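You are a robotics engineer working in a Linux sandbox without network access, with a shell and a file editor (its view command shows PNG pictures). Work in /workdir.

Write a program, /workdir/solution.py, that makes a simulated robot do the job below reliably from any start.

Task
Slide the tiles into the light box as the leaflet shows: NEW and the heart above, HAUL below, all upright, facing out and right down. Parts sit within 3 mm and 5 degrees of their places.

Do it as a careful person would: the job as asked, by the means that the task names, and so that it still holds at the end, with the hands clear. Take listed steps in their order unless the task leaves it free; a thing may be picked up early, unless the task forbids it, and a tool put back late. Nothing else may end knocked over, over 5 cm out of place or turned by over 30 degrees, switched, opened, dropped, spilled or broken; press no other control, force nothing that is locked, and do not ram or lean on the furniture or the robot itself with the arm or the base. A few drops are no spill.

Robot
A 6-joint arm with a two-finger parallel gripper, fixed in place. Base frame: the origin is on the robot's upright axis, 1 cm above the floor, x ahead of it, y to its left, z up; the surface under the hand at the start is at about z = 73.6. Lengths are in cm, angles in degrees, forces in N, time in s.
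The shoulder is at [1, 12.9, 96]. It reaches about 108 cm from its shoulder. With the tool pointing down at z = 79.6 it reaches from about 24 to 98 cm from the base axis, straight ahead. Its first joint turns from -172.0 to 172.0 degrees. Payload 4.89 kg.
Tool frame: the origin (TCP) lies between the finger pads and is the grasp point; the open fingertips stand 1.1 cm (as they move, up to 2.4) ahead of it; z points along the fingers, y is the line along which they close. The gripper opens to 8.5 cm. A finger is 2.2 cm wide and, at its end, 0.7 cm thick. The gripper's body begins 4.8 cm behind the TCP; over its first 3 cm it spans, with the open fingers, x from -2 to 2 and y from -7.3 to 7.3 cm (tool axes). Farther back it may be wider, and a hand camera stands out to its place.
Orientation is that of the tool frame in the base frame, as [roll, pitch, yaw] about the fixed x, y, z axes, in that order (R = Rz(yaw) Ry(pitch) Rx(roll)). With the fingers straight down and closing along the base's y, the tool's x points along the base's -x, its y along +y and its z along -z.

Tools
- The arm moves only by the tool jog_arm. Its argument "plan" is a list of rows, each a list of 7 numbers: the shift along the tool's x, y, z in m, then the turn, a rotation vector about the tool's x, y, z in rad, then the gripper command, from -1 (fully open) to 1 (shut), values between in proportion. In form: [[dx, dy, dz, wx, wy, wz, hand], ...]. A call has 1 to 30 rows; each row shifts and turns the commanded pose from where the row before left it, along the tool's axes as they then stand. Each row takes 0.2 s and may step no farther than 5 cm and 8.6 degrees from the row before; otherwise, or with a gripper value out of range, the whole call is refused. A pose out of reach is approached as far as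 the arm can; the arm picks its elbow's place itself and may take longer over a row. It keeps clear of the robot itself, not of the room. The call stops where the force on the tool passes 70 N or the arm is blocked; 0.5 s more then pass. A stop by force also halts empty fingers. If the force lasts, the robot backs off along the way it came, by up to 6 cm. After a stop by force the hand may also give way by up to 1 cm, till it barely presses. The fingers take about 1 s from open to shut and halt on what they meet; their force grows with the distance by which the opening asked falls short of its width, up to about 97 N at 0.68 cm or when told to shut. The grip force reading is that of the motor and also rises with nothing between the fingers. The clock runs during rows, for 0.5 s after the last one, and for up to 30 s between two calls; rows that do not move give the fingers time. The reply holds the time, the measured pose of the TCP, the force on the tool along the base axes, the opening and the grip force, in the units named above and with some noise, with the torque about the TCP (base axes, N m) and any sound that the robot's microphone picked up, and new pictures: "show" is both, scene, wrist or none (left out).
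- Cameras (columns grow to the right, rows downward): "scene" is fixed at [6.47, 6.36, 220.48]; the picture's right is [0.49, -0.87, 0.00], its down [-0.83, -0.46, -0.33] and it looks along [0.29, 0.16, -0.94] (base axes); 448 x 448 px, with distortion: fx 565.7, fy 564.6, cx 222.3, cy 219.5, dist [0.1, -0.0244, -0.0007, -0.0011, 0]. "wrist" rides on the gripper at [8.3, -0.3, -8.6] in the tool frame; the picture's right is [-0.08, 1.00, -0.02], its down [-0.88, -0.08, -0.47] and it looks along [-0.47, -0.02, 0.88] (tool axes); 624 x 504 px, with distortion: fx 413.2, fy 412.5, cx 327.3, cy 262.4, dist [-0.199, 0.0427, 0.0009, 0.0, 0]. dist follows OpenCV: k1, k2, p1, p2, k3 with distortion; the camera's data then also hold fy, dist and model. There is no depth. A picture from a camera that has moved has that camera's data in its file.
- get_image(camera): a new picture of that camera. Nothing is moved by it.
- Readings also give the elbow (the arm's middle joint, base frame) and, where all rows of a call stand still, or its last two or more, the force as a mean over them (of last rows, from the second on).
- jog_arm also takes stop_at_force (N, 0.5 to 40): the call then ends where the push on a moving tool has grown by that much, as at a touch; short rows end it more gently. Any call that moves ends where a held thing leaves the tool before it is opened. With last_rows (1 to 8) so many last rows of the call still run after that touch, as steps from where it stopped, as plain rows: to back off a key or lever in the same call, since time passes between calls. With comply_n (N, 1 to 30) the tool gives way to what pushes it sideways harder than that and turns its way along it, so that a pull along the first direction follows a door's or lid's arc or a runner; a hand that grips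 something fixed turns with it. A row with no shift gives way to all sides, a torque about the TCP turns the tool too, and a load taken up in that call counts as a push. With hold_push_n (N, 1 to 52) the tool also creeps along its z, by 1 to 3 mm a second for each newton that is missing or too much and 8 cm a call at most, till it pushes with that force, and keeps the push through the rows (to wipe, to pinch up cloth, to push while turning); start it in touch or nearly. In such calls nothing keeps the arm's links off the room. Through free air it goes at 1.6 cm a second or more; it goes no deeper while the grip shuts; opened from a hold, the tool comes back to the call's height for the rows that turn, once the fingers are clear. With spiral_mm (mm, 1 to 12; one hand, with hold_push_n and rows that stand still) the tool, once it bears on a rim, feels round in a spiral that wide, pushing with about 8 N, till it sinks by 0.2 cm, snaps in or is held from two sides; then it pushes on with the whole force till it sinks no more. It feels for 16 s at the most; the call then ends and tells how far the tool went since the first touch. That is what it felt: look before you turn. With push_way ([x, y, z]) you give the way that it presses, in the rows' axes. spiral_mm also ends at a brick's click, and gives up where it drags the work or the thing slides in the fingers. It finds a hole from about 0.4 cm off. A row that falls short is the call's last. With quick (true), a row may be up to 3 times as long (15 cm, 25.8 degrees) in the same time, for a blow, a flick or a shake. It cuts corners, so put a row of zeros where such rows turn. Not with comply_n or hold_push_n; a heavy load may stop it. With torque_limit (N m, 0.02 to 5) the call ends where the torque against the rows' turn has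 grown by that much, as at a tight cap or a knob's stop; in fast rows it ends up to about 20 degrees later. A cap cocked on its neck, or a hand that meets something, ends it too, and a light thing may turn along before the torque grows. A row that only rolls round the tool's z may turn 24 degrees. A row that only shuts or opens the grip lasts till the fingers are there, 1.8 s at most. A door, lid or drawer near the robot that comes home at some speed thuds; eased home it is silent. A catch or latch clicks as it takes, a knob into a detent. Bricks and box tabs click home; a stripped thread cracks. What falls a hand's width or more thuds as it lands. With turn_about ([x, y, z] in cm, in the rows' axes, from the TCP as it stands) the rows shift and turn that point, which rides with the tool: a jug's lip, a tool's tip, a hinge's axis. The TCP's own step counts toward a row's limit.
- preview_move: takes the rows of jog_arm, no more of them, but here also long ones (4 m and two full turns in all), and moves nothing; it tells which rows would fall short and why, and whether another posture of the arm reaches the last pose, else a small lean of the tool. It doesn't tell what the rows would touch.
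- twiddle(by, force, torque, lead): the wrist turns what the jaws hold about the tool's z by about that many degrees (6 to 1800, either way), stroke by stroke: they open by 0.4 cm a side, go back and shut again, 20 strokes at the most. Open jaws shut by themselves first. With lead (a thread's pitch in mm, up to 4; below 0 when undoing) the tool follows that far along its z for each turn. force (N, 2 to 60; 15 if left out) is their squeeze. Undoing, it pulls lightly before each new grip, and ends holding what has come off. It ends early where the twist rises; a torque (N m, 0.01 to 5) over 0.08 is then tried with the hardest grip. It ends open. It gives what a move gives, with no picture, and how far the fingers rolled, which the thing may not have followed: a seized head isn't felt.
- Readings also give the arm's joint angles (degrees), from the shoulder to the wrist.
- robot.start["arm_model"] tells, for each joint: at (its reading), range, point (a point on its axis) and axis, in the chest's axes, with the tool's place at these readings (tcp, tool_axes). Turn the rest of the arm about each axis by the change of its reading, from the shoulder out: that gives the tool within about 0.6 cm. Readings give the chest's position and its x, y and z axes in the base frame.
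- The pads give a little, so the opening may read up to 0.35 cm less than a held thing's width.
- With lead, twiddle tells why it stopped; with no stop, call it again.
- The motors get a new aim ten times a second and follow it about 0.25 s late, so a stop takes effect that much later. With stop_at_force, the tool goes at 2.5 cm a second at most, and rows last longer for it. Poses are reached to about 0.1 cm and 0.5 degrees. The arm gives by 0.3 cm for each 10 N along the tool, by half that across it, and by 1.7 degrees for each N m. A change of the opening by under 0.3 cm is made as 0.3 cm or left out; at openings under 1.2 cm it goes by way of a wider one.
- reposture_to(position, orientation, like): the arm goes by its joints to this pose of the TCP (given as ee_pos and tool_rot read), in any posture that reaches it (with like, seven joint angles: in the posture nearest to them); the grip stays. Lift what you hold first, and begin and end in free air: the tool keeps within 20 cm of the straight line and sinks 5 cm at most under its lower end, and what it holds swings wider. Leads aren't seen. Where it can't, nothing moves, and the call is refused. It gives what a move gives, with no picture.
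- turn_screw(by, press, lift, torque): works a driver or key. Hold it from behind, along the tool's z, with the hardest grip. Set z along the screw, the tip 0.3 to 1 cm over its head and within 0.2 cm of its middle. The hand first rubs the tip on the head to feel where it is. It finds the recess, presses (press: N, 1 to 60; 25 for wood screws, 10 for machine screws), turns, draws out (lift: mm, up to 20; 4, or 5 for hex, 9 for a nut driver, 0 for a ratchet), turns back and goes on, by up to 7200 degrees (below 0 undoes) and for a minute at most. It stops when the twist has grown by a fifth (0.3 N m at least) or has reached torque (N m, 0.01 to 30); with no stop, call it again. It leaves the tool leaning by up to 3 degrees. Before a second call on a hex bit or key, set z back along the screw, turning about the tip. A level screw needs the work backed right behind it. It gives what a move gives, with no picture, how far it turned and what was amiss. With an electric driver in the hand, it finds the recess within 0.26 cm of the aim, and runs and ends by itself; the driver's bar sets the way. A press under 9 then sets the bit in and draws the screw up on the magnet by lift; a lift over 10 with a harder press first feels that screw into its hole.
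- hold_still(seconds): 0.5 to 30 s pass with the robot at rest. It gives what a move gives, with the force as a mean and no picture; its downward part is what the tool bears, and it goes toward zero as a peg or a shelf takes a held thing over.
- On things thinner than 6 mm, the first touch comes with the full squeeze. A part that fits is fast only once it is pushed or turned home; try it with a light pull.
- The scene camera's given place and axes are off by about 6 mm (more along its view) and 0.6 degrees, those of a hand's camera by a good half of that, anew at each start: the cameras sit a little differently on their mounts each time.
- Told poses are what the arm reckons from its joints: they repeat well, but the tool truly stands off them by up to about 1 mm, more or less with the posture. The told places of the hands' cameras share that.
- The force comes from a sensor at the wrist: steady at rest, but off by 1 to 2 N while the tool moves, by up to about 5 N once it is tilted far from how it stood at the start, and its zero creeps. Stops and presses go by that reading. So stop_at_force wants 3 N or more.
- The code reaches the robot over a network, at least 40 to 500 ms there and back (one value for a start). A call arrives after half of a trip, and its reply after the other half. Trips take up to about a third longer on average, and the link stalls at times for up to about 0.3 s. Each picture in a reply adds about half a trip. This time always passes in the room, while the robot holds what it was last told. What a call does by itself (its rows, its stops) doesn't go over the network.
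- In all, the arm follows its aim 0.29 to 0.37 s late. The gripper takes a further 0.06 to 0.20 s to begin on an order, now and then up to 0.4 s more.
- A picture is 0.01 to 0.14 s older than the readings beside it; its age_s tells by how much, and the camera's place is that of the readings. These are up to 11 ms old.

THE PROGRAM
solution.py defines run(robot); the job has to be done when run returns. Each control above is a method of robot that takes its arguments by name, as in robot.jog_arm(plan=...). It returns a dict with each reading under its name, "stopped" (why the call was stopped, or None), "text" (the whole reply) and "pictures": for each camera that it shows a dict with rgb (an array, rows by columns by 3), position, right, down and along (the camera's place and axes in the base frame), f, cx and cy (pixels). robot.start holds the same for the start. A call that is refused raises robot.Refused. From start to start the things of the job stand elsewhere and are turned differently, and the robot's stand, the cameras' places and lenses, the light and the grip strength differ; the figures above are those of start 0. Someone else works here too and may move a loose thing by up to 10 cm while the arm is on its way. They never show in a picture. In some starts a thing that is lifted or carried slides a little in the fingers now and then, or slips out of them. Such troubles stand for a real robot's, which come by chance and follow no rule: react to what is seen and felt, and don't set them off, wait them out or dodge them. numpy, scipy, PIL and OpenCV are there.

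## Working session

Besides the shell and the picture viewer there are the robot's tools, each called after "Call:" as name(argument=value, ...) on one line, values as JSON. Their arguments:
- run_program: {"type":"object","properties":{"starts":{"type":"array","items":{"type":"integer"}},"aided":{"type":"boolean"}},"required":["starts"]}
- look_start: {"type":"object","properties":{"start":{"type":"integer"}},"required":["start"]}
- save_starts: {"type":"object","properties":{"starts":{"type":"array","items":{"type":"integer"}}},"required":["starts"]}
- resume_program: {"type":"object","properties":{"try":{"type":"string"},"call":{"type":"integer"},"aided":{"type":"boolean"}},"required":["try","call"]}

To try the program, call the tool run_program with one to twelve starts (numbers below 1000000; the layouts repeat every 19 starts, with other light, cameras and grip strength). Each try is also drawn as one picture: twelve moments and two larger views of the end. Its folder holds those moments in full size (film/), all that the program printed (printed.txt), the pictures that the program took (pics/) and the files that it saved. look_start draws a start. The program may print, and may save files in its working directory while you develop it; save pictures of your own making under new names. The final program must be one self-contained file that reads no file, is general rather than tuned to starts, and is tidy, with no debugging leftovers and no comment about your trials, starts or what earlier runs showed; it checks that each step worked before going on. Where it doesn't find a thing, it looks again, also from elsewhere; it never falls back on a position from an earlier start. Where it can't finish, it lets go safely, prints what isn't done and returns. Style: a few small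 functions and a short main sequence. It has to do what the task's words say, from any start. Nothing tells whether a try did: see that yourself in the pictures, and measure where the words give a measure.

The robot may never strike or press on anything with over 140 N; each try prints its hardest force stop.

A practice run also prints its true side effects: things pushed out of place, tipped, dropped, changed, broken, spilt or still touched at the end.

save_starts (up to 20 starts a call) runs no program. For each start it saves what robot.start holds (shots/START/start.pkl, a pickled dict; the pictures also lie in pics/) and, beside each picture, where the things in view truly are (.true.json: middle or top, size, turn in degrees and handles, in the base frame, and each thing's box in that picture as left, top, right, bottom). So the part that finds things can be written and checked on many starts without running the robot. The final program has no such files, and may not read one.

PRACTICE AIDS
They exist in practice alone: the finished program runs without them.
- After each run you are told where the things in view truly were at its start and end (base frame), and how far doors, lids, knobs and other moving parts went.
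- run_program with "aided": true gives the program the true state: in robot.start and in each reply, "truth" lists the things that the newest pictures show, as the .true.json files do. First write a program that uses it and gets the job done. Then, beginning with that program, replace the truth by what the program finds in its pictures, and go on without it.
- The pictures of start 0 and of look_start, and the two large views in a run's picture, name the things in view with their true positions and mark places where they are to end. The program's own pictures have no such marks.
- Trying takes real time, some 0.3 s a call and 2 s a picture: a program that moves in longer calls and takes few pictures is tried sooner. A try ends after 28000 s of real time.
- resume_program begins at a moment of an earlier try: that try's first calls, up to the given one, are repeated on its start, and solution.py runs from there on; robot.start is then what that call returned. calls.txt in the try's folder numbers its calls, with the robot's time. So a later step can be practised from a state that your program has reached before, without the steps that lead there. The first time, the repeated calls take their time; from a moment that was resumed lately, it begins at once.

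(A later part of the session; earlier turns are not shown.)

View /workdir/dev/a.png

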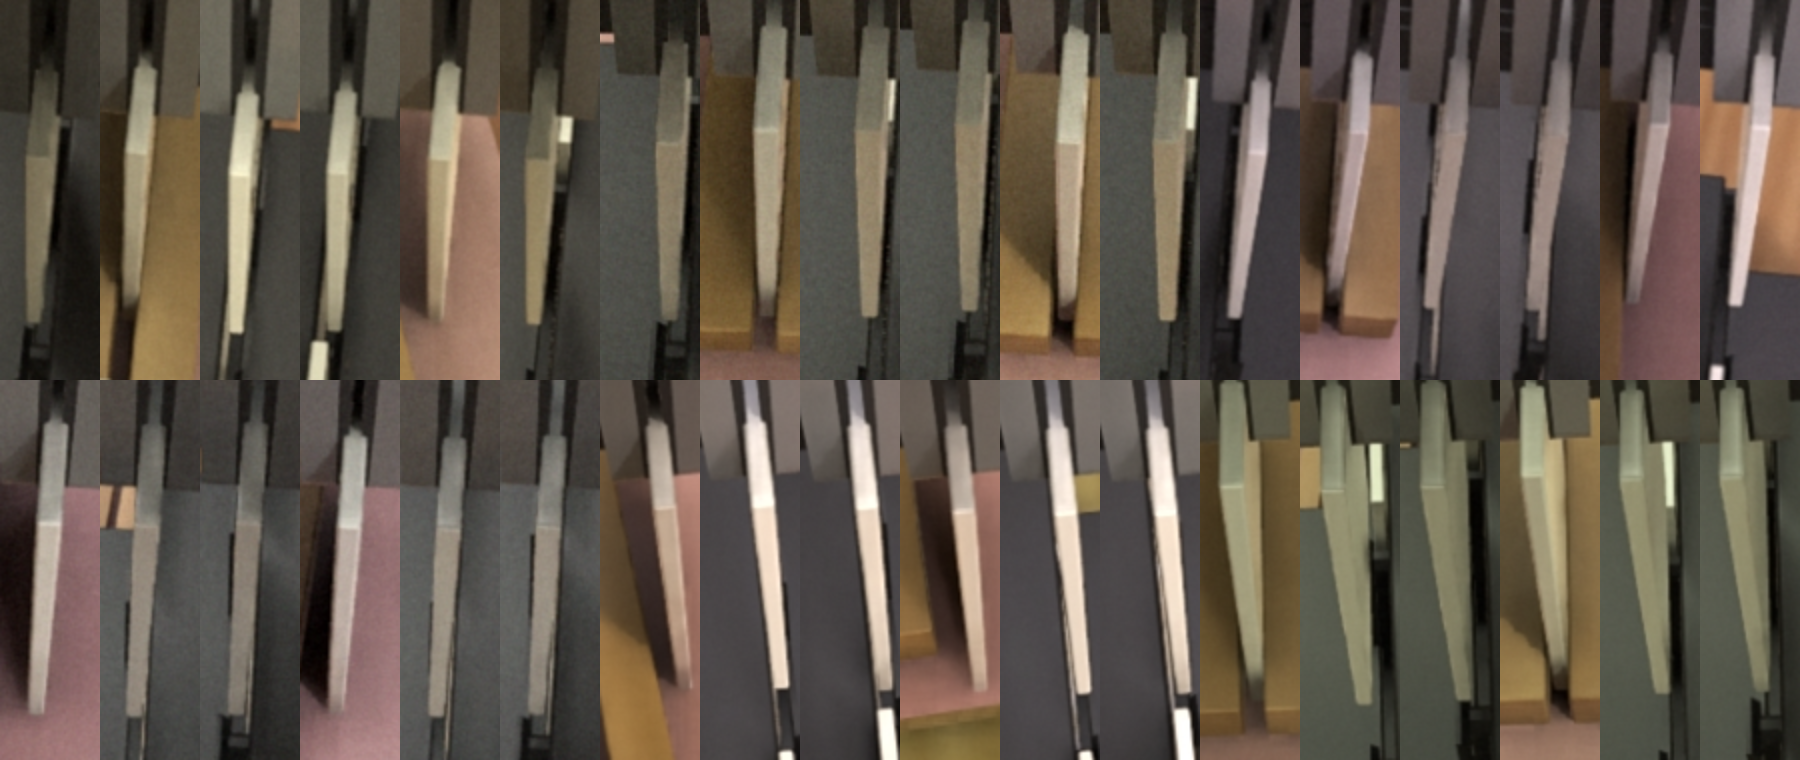

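```bash
cd /workdir && ls -la . dev runs shots | head -150 && cat dev/aided.py
```

```text
.:
total 40
drwxr-xr-x  7 agent agent 4096 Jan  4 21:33 .
drwxr-xr-x 22 root  root  4096 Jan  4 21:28 ..
drwxr-xr-x  2 agent agent 4096 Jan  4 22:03 dev
drwxr-xr-x  2 agent agent 4096 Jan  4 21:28 pics
drwxr-xr-x 15 agent agent 4096 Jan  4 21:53 runs
drwxr-xr-x 31 agent agent 4096 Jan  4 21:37 shots
-rw-r--r--  1 agent agent 9579 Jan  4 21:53 solution.py
drwxr-xr-x  3 agent agent 4096 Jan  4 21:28 start0

dev:
total 20632
drwxr-xr-x 2 agent agent    4096 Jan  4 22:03 .
drwxr-xr-x 7 agent agent    4096 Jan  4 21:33 ..
-rw-r--r-- 1 agent agent 1828956 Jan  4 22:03 a.png
-rw-r--r-- 1 agent agent    9579 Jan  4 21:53 aided.py
-rw-r--r-- 1 agent agent 1500236 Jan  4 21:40 b.png
-rw-r--r-- 1 agent agent 3055395 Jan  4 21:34 c.png
-rw-r--r-- 1 agent agent    1458 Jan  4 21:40 head.py
-rw-r--r-- 1 agent agent    1618 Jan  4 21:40 kin.py
-rw-r--r-- 1 agent agent    2919 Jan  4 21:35 lib.py
-rw-r--r-- 1 agent agent     208 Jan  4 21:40 m0.npy
-rw-r--r-- 1 agent agent     176 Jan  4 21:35 m003.npy
-rw-r--r-- 1 agent agent 3882121 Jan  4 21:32 m_scene0.png
-rw-r--r-- 1 agent agent 2271529 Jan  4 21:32 m_scene1.png
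-rw-r--r-- 1 agent agent 4123593 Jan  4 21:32 m_wrist0.png
-rw-r--r-- 1 agent agent 3968350 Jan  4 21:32 m_wrist1.png
-rw-r--r-- 1 agent agent  421799 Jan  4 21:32 m_wrist2.png
-rw-r--r-- 1 agent agent     786 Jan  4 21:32 mont.py
-rw-r--r-- 1 agent agent     545 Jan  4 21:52 sh2.py
-rw-r--r-- 1 agent agent     716 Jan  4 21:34 show.py
-rw-r--r-- 1 agent agent    1757 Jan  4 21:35 t1.py
-rw-r--r-- 1 agent agent    1798 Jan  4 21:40 t2.py
-rw-r--r-- 1 agent agent    1813 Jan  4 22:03 t3.py

runs:
total 60
drwxr-xr-x 15 agent agent 4096 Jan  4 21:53 .
drwxr-xr-x  7 agent agent 4096 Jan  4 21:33 ..
drwxr-xr-x  3 agent agent 4096 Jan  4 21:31 002_start1
drwxr-xr-x  4 agent agent 4096 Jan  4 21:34 003_start0
drwxr-xr-x  4 agent agent 4096 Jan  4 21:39 005_start0
drwxr-xr-x  4 agent agent 4096 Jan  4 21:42 006_start0
drwxr-xr-x  4 agent agent 4096 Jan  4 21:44 007_start17
drwxr-xr-x  4 agent agent 4096 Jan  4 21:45 008_start17
drwxr-xr-x  4 agent agent 4096 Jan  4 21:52 009_start17
drwxr-xr-x  4 agent agent 4096 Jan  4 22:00 010_start1
drwxr-xr-x  4 agent agent 4096 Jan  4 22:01 010_start10
drwxr-xr-x  4 agent agent 4096 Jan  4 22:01 010_start15
drwxr-xr-x  4 agent agent 4096 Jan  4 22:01 010_start5
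drwxr-xr-x  4 agent agent 4096 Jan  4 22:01 010_start6
drwxr-xr-x  4 agent agent 4096 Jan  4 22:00 010_start8

shots:
total 124
drwxr-xr-x 31 agent agent 4096 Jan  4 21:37 .
drwxr-xr-x  7 agent agent 4096 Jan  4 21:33 ..
drwxr-xr-x  3 agent agent 4096 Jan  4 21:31 0
drwxr-xr-x  3 agent agent 4096 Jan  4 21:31 1
drwxr-xr-x  3 agent agent 4096 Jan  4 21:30 10
drwxr-xr-x  3 agent agent 4096 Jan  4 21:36 1000
drwxr-xr-x  3 agent agent 4096 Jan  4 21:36 1001
drwxr-xr-x  3 agent agent 4096 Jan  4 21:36 1002
drwxr-xr-x  3 agent agent 4096 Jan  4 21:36 1003
drwxr-xr-x  3 agent agent 4096 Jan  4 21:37 1004
drwxr-xr-x  3 agent agent 4096 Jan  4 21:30 11
drwxr-xr-x  3 agent agent 4096 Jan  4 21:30 12
drwxr-xr-x  3 agent agent 4096 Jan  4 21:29 13
drwxr-xr-x  3 agent agent 4096 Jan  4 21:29 14
drwxr-xr-x  3 agent agent 4096 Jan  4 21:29 15
drwxr-xr-x  3 agent agent 4096 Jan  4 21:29 16
drwxr-xr-x  3 agent agent 4096 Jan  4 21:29 17
drwxr-xr-x  3 agent agent 4096 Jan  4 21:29 18
drwxr-xr-x  3 agent agent 4096 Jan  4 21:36 19
drwxr-xr-x  3 agent agent 4096 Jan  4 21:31 2
drwxr-xr-x  3 agent agent 4096 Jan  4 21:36 20
drwxr-xr-x  3 agent agent 4096 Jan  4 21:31 3
drwxr-xr-x  3 agent agent 4096 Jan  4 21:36 36
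drwxr-xr-x  3 agent agent 4096 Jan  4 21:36 38
drwxr-xr-x  3 agent agent 4096 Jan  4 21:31 4
drwxr-xr-x  3 agent agent 4096 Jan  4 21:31 5
drwxr-xr-x  3 agent agent 4096 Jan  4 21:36 57
drwxr-xr-x  3 agent agent 4096 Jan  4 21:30 6
drwxr-xr-x  3 agent agent 4096 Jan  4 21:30 7
drwxr-xr-x  3 agent agent 4096 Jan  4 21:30 8
drwxr-xr-x  3 agent agent 4096 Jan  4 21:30 9
import cv2, pickle
import numpy as np
from scipy.spatial.transform import Rotation

UP = np.array([0, 0, 1.])
def rot(axis, a): return Rotation.from_euler(axis, a, degrees=True).as_matrix()
def wrap(a): return (a + 180) % 360 - 180
def bearing(v): return np.degrees(np.arctan2(v[1], v[0]))
def heading(a): return rot('z', a)[:, 0]
def tool(yaw, tilt=0): return rot('z', yaw) @ rot('y', -tilt) @ np.diag([-1., 1, -1])

class Arm:
    def __init__(s, robot):
        s.robot, s.grip, s.log = robot, -1., []
        m, chest = robot.start['arm_model'], np.array(robot.start['chest position'])
        k = [i for i, r in enumerate(m['range']) if r[1] > r[0]]
        s.k = k
        s.at, s.range, s.axes = (np.array(m[key])[k] for key in ('at', 'range', 'axis'))
        s.points, s.tcp, s.frame = np.array(m['point'])[k] + chest, m['tcp'] + chest, np.array(m['tool_axes']).T
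        s.T = {}; s.range[1,0] = -23
        s.read(robot.start, 'start')
        s.aim = s.p, s.R
        s.eye = s.R.T @ (robot.start['pictures']['wrist']['position'] - s.p)
    def read(s, r, tag):
        s.last, s.p, s.R = r, np.array(r['ee_pos']), rot('xyz', r['tool_rot'])
        s.q = np.array(r['joint angles'])[s.k]
        r['tag'] = tag; s.log.append(r)
        for t in r.get('truth', []) if r['pictures'] else []:
            o = s.T.get(t['name'])
            if 'yaw' not in t: continue
            if t['name'] == getattr(s, 'held', None):
                print('      held', np.round(s.R.T @ (t['centre'] - s.p), 2), t['tilt'], t['yaw'], t['centre'])
            elif o and (np.abs(np.subtract(o['centre'], t['centre'])).max() > .15 or abs(o['yaw']-t['yaw'])>1): print('      MOVED', t['name'], o['centre'], o['yaw'], '->', t['centre'], t['yaw'], t['tilt'])
            s.T[t['name']] = t
    def fk(s, q):
        R, t, P, A = np.eye(3), np.zeros(3), [], []
        for p, a, d in zip(s.points, s.axes, np.radians(q - s.at)):
            P.append(R @ p + t); A.append(R @ a)
            Q = cv2.Rodrigues(a * d)[0]
            t, R = t + R @ (p - Q @ p), R @ Q
        return R @ s.tcp + t, R @ s.frame, np.array(P), np.array(A)
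    def ik(s, p, R):
        q = np.array([bearing(p) - 10, 10, 85, 95, 90, wrap(bearing(p) - 10 - bearing(R[:, 1]) + 90)])
        for _ in range(30):
            x, Q, P, A = s.fk(q)
            e = np.r_[(p - x) / 30, Rotation.from_matrix(R @ Q.T).as_rotvec()]
            if np.abs(e).max() < 1e-3:
                q[5] = wrap(q[5])
                return q if np.all((q > s.range[:, 0] + 10) & (q < s.range[:, 1] - 10)) else None
            J = np.c_[np.cross(A, x - P) / 30, A].T
            d = np.degrees(np.linalg.solve(J.T @ J + 1e-4 * np.eye(6), J.T @ e))
            q = q + d * min(1, 20 / np.abs(d).max()); q[2] = max(q[2], 5)
    def go(s, p, R, tag='', show=None, step=4, **kw):
        p0, R0 = s.aim
        q = s.ik(p, R)
        if q is None: print('NO IK', tag, p); return False
        spin = wrap(bearing(R[:, 1]) - bearing(R0[:, 1]))
        spin += 360 * round((q[0] - q[5] - s.q[0] + s.q[5] - spin) / 360)
        lean = Rotation.from_matrix(R0.T @ rot('z', -spin) @ R).as_rotvec()
        n = int(max(np.linalg.norm(p - p0) / step, np.hypot(spin, np.degrees(np.linalg.norm(lean))) / 7.5)) + 1
        Rs = [rot('z', spin * i / n) @ R0 @ Rotation.from_rotvec(lean * i / n).as_matrix() for i in range(n + 1)]
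        rows = [np.r_[a.T @ (p - p0) / n / 100, Rotation.from_matrix(a.T @ b).as_rotvec(), s.grip].tolist() for a, b in zip(Rs, Rs[1:])]
        rows += [[0] * 6 + [s.grip]] * 2
        for i in range(0, len(rows), 30):
            r = s.robot.jog_arm(plan=rows[i:i + 30], **({'show': show} if show and i + 30 >= len(rows) else {}), **kw)
            r['stopped'] = r['stopped'] or r.get('out of reach, approached as far as the arm can')
            if r['stopped']: break
        Q = rot('xyz', r['tool_rot'])
        print(r['t'], tag, np.round(p, 1), np.round(r['ee_pos'] - p, 2), np.round(np.degrees(Rotation.from_matrix(R.T @ Q).as_rotvec()), 1), r['wrist_force'], r['gripper_width'], (r['stopped'] or '')[:150], r.get('sound', ''))
        s.read(r, tag)
        s.aim = (s.p, s.R) if r['stopped'] else (p, R)
        return not r['stopped']
    def jaws(s, w, tag='', show=None):
        s.grip = float(1 - 2 * w / 8.5)
        s.read(s.robot.jog_arm(plan=[[0] * 6 + [s.grip]] * 2, **({'show': show} if show else {})), tag)
        print(s.last['t'], 'jaws', tag, s.last['gripper_width'], s.last['wrist_force'], s.last.get('sound', ''))
    def inward(s, p, R):
        for k in range(40):
            x = p - .5 * k * heading(bearing(p))
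            if s.ik(x, R) is not None: return x
        return p
    def travel(s, p, R, z, tag='', show=None):
        p0, R0 = s.aim
        if p0[2] < z - 1: s.go(s.inward(np.r_[p0[:2], z], R0), R0, 'up')
        if max(np.hypot(*p[:2]), np.hypot(*p0[:2])) > 85 and min(-R[2,2], -R0[2,2]) < .99:
            mid = 74 * heading(bearing(p if np.hypot(*p[:2]) > 85 else p0) + 5) + z * UP
            s.go(mid, R0, 'mid'); s.go(mid, R, 'turn')
        if p[2] < z - 1: s.go(s.inward(np.r_[p[:2], z], R), R, 'over')
        return s.go(p, R, tag, show)
    def view(s, X, az, polar, d, yaw=None, tilt=None):
        cam = X - d * np.sin(np.radians(polar)) * heading(az) + d * np.cos(np.radians(polar)) * UP
        R = tool(az if yaw is None else yaw, polar - 15 if tilt is None else tilt)
        return cam - R @ s.eye, R

def run(robot):
    a = Arm(robot)
    try: job(a)
    finally: pickle.dump(a.log, open('log.pkl', 'wb'))

def job(a):
    T = a.T
    for az in (85, 67, 49, 31, 13):
        a.go(51 * heading(az) + [6, 0, 109], tool(az, 18), 'arc', 'wrist')
    ts = [t for n, t in T.items() if n.endswith('tile')]; ys = [(t['yaw'] + 90) % 180 - 90 for t in ts]; yd = max(ys, key=ys.count); z0 = ts[0]['foot_top_z'][0]
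    uv = np.array([t['centre'] for t in ts]) @ rot('z', yd); left = uv[:, 0] < uv[:, 0].mean()
    bd = {'centre': rot('z', yd) @ [uv[:, 0].min() + 43, max(uv[left, 1].max() + 4.4, uv[~left, 1].max() - 3.5), 0]}; print('board', bd, yd); a.log[0]['board'] = (bd['centre'] + z0 * UP, yd)
    D = lambda *x: np.r_[bd['centre'][:2], z0] + rot('z', yd) @ x
    def P(*x):
        b = T['light box']; return np.array(b['centre']) - 7.3 * UP + rot('z', b['yaw']) @ x
    yb = T['light box']['yaw']
    for az, polar, d in ((90, 35, 30), (160, 35, 28), (90, 0, 27), (20, 35, 28)):
        a.go(*a.view(P(0, 0, 9), yb + az, polar, d), 'box', 'wrist')
    for u in (-35, 36):
        a.go(*a.view(D(u, -3, 4), yd + 90, 32, 38), 'front', 'wrist')
    for u in (26, 14):
        R = Rotation.from_rotvec(np.radians(12) * heading(yd)).as_matrix() @ tool(yd - 30, 20)
        a.travel(a.inward(D(u, 13, 25) - R @ a.eye, R), R, z0 + 24, 'back', 'wrist')
    a.go(D(10, -8, 30), R)
    for u, v, az in ((-33, -4.5, -60),):
        a.travel(*a.view(D(u, v, 3.6), yd + az, 27 if az < -50 else 38, 24 if az < -50 else 26, tilt=0 if az < -50 else 10), z0 + 26, 'back', 'wrist')
    for i, name in enumerate('n e w * h a u l'.split()):
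        name = 'heart tile' if name == '*' else f'letter {name} tile'
        print('=====', name)
        a.grip = .45
        for k in range(3):
            t = T[name]; top = np.array(t['centre']) + 3.6 * UP
            ty = t['yaw']; yaw = ty if heading(ty) @ heading(yd) > 0 else ty + 180
            opts = [(yaw, 0, 0)] + [(yaw + 180, -k, 1) for k in (20, 25, 30, 35, 40, 45)]
            for y, tilt, off in opts:
                R = tool(y, tilt); tip = top - 1.5 * UP + off * heading(y); p = tip - 2.4 * R[:, 2]
                if a.ik(p + 3 * UP, R) is not None: break
            a.travel(a.inward(p + 7 * UP, R), R, z0 + 28 if k == 0 else z0 + 15, 'hover ' + name, 'wrist')
            if T[name]['centre'] == t['centre']: break
        a.go(p + 2.3 * UP, R, 'near', 'wrist', step=2)
        a.go(p, R, 'down', None, step=.5, stop_at_force=6)
        a.held = name
        a.jaws(0, 'grasp', 'wrist')
        if a.last['gripper_width'] < .1:
            a.jaws(2.3); a.held = None; continue
        a.go(p + 3 * UP, R, 'lift', step=1)
        a.go(a.inward(p + 9 * UP, R), R, 'lift', 'wrist', step=2)
        flip = wrap(y - ty)
        if tilt:
            spot = D(22, -23, -.9) + 5.7 * UP
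            a.travel(spot - 2.4 * R[:, 2] + UP, R, z0 + 19, 'stage', 'wrist')
            a.go(spot - 2.4 * R[:, 2] - .6 * UP, R, 'setdown', step=.15, stop_at_force=4)
            a.jaws(1.2, 'loosen', 'wrist')
            R = tool(y)
            a.go(spot - off * heading(y) + 2.4 * UP, R, 'pivot', 'wrist', step=.3)
            a.jaws(0, 'regrasp', 'wrist')
        x, (sy, sz) = (i % 4 - 1.5) * 5.7, ((.92, 14.6), (-4.08, 7.4))[i // 4]
        for k in range(2):
            R = tool(T['light box']['yaw'] + flip)
            a.travel(P(x, sy, 27), R, z0 + 27, 'above', 'wrist' if k == 0 else None)
        a.go(P(x, sy, sz + 9), R, 'mouth', 'wrist', step=2)
        ok = False
        for dx, dy in ((0, 0), (0, -.12), (0, .12), (.2, 0), (-.2, 0)):
            if a.last['gripper_width'] < .1: break
            if dx or dy: a.go(P(x + dx, sy + dy, sz + 8.6), R, 'retry')
            ok = a.go(P(x + dx, sy + dy, sz + 7.1), R, 'enter', step=.2, stop_at_force=10)
            if ok: break
        if ok: a.go(P(x + dx, sy + dy + .04, sz + 8.1 - (5.0 if i < 4 else 2.4)), R, 'slide', 'wrist', step=.4, stop_at_force=10)
        a.held = None
        a.jaws(1.2, 'release')
        a.go(P(x, sy, 27), R, 'leave', 'wrist', step=2)
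    a.grip = -1
    a.go(*a.view(P(0, 0, 9), T['light box']['yaw'] + 90, 35, 30), 'final', 'both')
```

```bash
cd /workdir && cat dev/lib.py dev/sh2.py dev/mont.py dev/kin.py
```

```text
import numpy as np, cv2, pickle, json
from scipy.spatial.transform import Rotation as Rot
from scipy.optimize import least_squares
from mont import mont
class V:
    def __init__(s, r, cam='wrist'):
        p=r['pictures'][cam]; s.rgb=p['rgb']; s.r=r
        s.p0=np.array(p['position'],float); R=np.array([p['right'],p['down'],p['along']]).T
        s.R0=Rot.from_matrix(R).as_matrix()
        s.K=np.array([[p['f'],0,p['cx']],[0,p['fy'],p['cy']],[0,0,1]]); s.d=np.array(p['dist'],float)
        s.tp=np.array(r['ee_pos']); s.tR=Rot.from_euler('xyz',r['tool_rot'],degrees=True).as_matrix()
        s.set(np.zeros(6))
    def set(s,m):
        s.p=s.p0+s.R0@m[:3]; s.R=s.R0@Rot.from_rotvec(m[3:6]).as_matrix(); s.m=m
    def proj(s,P):
        c=(np.asarray(P,float)-s.p)@s.R; x=c[...,0]/c[...,2]; y=c[...,1]/c[...,2]
        k1,k2,p1,p2,k3=s.d; r=x*x+y*y
        f=1; dx=dy=0
        if len(s.m)>6: f=1+s.m[6]; dx,dy=s.m[7:9]; k1=k1+s.m[9]
        g=1+k1*r+k2*r*r
        return np.stack([f*s.K[0,0]*(x*g+2*p1*x*y+p2*(r+2*x*x))+s.K[0,2]+dx, f*s.K[1,1]*(y*g+p1*(r+2*y*y)+2*p2*x*y)+s.K[1,2]+dy],-1)
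    def ray(s,uv):
        K=s.K.copy(); d=s.d.copy()
        if len(s.m)>6: K[0,0]*=1+s.m[6];K[1,1]*=1+s.m[6];K[:2,2]+=s.m[7:9];d[0]+=s.m[9]
        n=cv2.undistortPointsIter(np.asarray(uv,float).reshape(-1,1,2),K,d,None,None,(3,30,1e-9)).reshape(-1,2)
        v=np.c_[n,np.ones(len(n))]@s.R.T
        return v/np.linalg.norm(v,axis=1,keepdims=True)
def tri(obs):
    A=np.zeros((3,3));b=np.zeros(3)
    for v,uv in obs:
        d=v.ray(uv)[0];M=np.eye(3)-np.outer(d,d);A+=M;b+=M@v.p
    P=np.linalg.solve(A,b)
    return P,[np.round(v.proj(P)-uv,1) for v,uv in obs]
def Rz(a): return Rot.from_euler('z',a,degrees=True).as_matrix()
def siftcal(vs,n=6):
    S=cv2.SIFT_create(); F=[S.detectAndCompute(cv2.cvtColor(v.rgb,cv2.COLOR_RGB2GRAY),None) for v in vs]
    prs=[]
    def epi(i,j,a,b):
        ra,rb=vs[i].ray(a),vs[j].ray(b);t=vs[j].p-vs[i].p
        na=np.cross(t,ra);nb=np.cross(t,rb)
        return 400*np.sum(na*rb,1)/np.sqrt(np.sum(na*na,1)+np.sum(nb*nb,1))
    for i in range(len(vs)):
        for j in range(i):
            if np.linalg.norm(vs[i].p-vs[j].p)<3: continue
            m=[a for a,b in cv2.BFMatcher().knnMatch(F[i][1],F[j][1],2) if a.distance<.7*b.distance]
            if not m: continue
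            a=np.array([F[i][0][k.queryIdx].pt for k in m])-.25;b=np.array([F[j][0][k.trainIdx].pt for k in m])-.25
            ok=(np.abs(epi(i,j,a,b))<12)&(np.linalg.norm(a-b,axis=1)>5)
            if ok.sum()>3: prs.append((i,j,a[ok],b[ok]))
    def f(m):
        for v in vs:v.set(m)
        return np.concatenate([epi(*p) for p in prs])
    r=least_squares(f,np.zeros(n),loss='soft_l1',f_scale=.5,x_scale='jac')
    r=least_squares(f,r.x,loss='cauchy',f_scale=.5,x_scale='jac')
    e=f(r.x);print(len(e),np.median(abs(e)),np.round(r.x[:3],3),np.round(np.degrees(r.x[3:6]),3),r.x[6:])
    return r.x
import sys,cv2,pickle,re
sys.path.insert(0,'/workdir/dev')
from mont import mont
out,run,cols,sc,pat=sys.argv[1:6]
ims=[]
for i,r in enumerate(pickle.load(open(run+'/log.pkl','rb'))):
    if 'wrist' in r['pictures'] and (re.match(pat,r['tag']) or str(i) in pat.split(',')):
        im=r['pictures']['wrist']['rgb'][::-1,::-1,::-1].copy()
        im=cv2.resize(im,None,fx=float(sc),fy=float(sc),interpolation=cv2.INTER_AREA)
        cv2.putText(im,f"{i} {r['tag']}",(5,20),0,0.5,(0,255,255),1);ims.append(im)
cv2.imwrite(out,mont(ims,int(cols)))
import pickle,cv2,numpy as np,json
def mont(ims,cols):
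    h=max(i.shape[0] for i in ims);w=max(i.shape[1] for i in ims)
    rows=(len(ims)+cols-1)//cols
    o=np.zeros((rows*h,cols*w,3),np.uint8)
    for k,i in enumerate(ims):
        if i.ndim==2:i=np.dstack([i]*3)
        o[k//cols*h:k//cols*h+i.shape[0],k%cols*w:k%cols*w+i.shape[1]]=i
    return o
if __name__=='__main__':
  for cam in ['scene','wrist']:
    ims=[]
    for s in range(19):
        d=pickle.load(open(f'shots/{s}/start.pkl','rb'))
        im=d['pictures'][cam]['rgb'][:,:,::-1].copy()
        cv2.putText(im,str(s),(5,25),0,0.8,(0,255,255),2)
        ims.append(im)
    n=12 if cam=='scene' else 9
    for k in range(0,19,n):
        cv2.imwrite(f'dev/m_{cam}{k//n}.png',mont(ims[k:k+n],4 if cam=='scene' else 3))
from lib import *
class Kin:
    def __init__(s,st):
        m=st['arm_model']; k=[i for i,r in enumerate(m['range']) if r[1]>r[0]]
        c=np.array(st['chest position'])
        s.at=np.array(m['at'])[k]; s.rng=np.array(m['range'])[k]; s.pt=np.array(m['point'])[k]+c; s.ax=np.array(m['axis'])[k]
        s.tcp=np.array(m['tcp'])+c; s.R=np.array(m['tool_axes']).T
    def fk(s,q):
        R=np.eye(3);t=np.zeros(3);P=[];A=[]
        for p,a,d in zip(s.pt,s.ax,np.radians(q-s.at)):
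            P.append(R@p+t);A.append(R@a);Q=cv2.Rodrigues(a*d)[0];t=t+R@(p-Q@p);R=R@Q
        return R@s.tcp+t,R@s.R,np.array(P),np.array(A)
    def ik(s,p,R):
        q=s.at.copy()
        for i in range(60):
            x,Q,P,A=s.fk(q);e=np.r_[(p-x)/30,Rot.from_matrix(R@Q.T).as_rotvec()]
            if np.abs(e).max()<1e-4: return q
            J=np.c_[np.cross(A,x-P)/30,A].T
            d=np.degrees(np.linalg.solve(J.T@J+1e-4*np.eye(6),J.T@e));q=q+d*min(1,20/np.abs(d).max());q[2]=max(q[2],2)
def tool(yaw,tilt=0): return Rz(yaw)@Rot.from_euler('y',-tilt,degrees=True).as_matrix()@np.diag([-1.,1,-1])
if __name__=='__main__':
  for s in range(19):
    K=Kin(pickle.load(open(f'../shots/{s}/start.pkl','rb')))
    for t in json.load(open(f'../shots/{s}/pics/000_scene.true.json'))['things']:
        if 'tile' in t['name'] and np.hypot(*t['centre'][:2])>93:
            out=[]
            for tilt in range(0,41,5):
                R=tool((t['yaw']+135)%180-135,tilt);c=np.array(t['centre'])+[0,0,4.5]
                q=K.ik(c+[0,0,3],R);out.append(None if q is None else int(q[2]))
            print(s,t['centre'],t['yaw'],out)
```

```bash
cd /workdir && python3 dev/sh2.py dev/a.png runs/010_start5 3 0.9 'arc|box|front|back' && python3 -c "
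import pickle
L=pickle.load(open('runs/010_start5/log.pkl','rb'))
print(L[0].keys()); print(L[3]['text']); print({k:v for k,v in L[3]['pictures']['wrist'].items() if k!='rgb'}); print(L[3]['truth'][:3]); print(L[0]['arm_model'])
"
```

```text
dict_keys(['stopped', 'text', 't', 'ee_pos', 'tool_rot', 'wrist_force', 'ft_torque', 'gripper_width', 'finger_force', 'joint angles', 'elbow', 'chest position', 'chest axes', 'truth', 'pictures', 'arm_model', 'tag', 'board'])
t: 7.6
ee_pos: [39.44, 38.53, 109.0]
tool_rot: [179.9, 17.8, -130.8]
wrist_force: [0.5, 0.6, -1.0]
mean force: [1.14, 0.26, -1.08]
ft_torque: [-0.06, 0.03, -0.01]
gripper_width: 8.51
finger_force: 0.1
joint angles: [31.1, -8.4, 0.0, 111.6, 120.1, 84.5, -17.3]
elbow: [0.3, -2.58, 137.99]
joints allow a turn about the tool's z of: [190.0, -150.0]
chest position: [-0.0, 0.0, 95.99]
chest axes: [[1.0, 0.0, 0.0], [0.0, 1.0, 0.0], [0.0, 0.0, 1.0]]
{'position': array([ 32.83,  30.77, 114.06]), 'right': array([-0.8041,  0.5941, -0.0209]), 'down': array([0.4551, 0.6378, 0.6214]), 'along': array([ 0.3825,  0.4901, -0.7833]), 'f': 412.9, 'cx': 312.4, 'cy': 258.7, 'fy': 411.5, 'dist': array([-0.1373,  0.0268,  0.0009, -0.0015,  0.    ]), 'model': 'radial', 'age_s': 0.115}
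[{'name': 'light box', 'centre': [48.1, 42.4, 82.4], 'size': [25.3, 11.6, 14.6], 'yaw': -37.0, 'tilt': 0, 'foot_top_z': [75.1, 89.7]}, {'name': 'letter n tile', 'centre': [97.9, 14.5, 78.7], 'size': [5.0, 0.3, 7.2], 'yaw': -45.0, 'tilt': 0, 'foot_top_z': [75.1, 82.3]}, {'name': 'letter e tile', 'centre': [84.9, 25.8, 78.7], 'size': [5.0, 0.3, 7.2], 'yaw': 136.0, 'tilt': 0, 'foot_top_z': [75.1, 82.3]}]
{'at': [21.45, -2.51, 0.0, 97.03, 94.47, 90.04, 21.32], 'range': [[-170.0, 170.0], [-95.0, 112.0], [0.0, 0.0], [2.0, 164.0], [-66.0, 273.0], [-170.0, 170.0], [-175.0, 175.0]], 'point': [[6.0, 0.0, 0.0], [0.95, 12.84, 0.0], [0.95, 12.84, 0.0], [4.01, -0.03, 42.46], [40.38, 14.26, 39.37], [35.74, 26.08, 39.37], [45.04, 29.73, 29.36]], 'axis': [[0.0, 0.0, 1.0], [-0.3656, 0.9308, 0.0], [0.0, 0.0, 0.0], [-0.3656, 0.9308, 0.0], [0.3656, -0.9308, 0.0], [-0.9308, -0.3656, 0.0009], [-0.0006, -0.0009, -1.0]], 'slides': [False, False, False, False, False, False, False], 'tcp': [45.03, 29.71, 15.16], 'tool_axes': [[-1.0, -0.0022, 0.0006], [-0.0022, 1.0, -0.0009], [-0.0006, -0.0009, -1.0]]}
```

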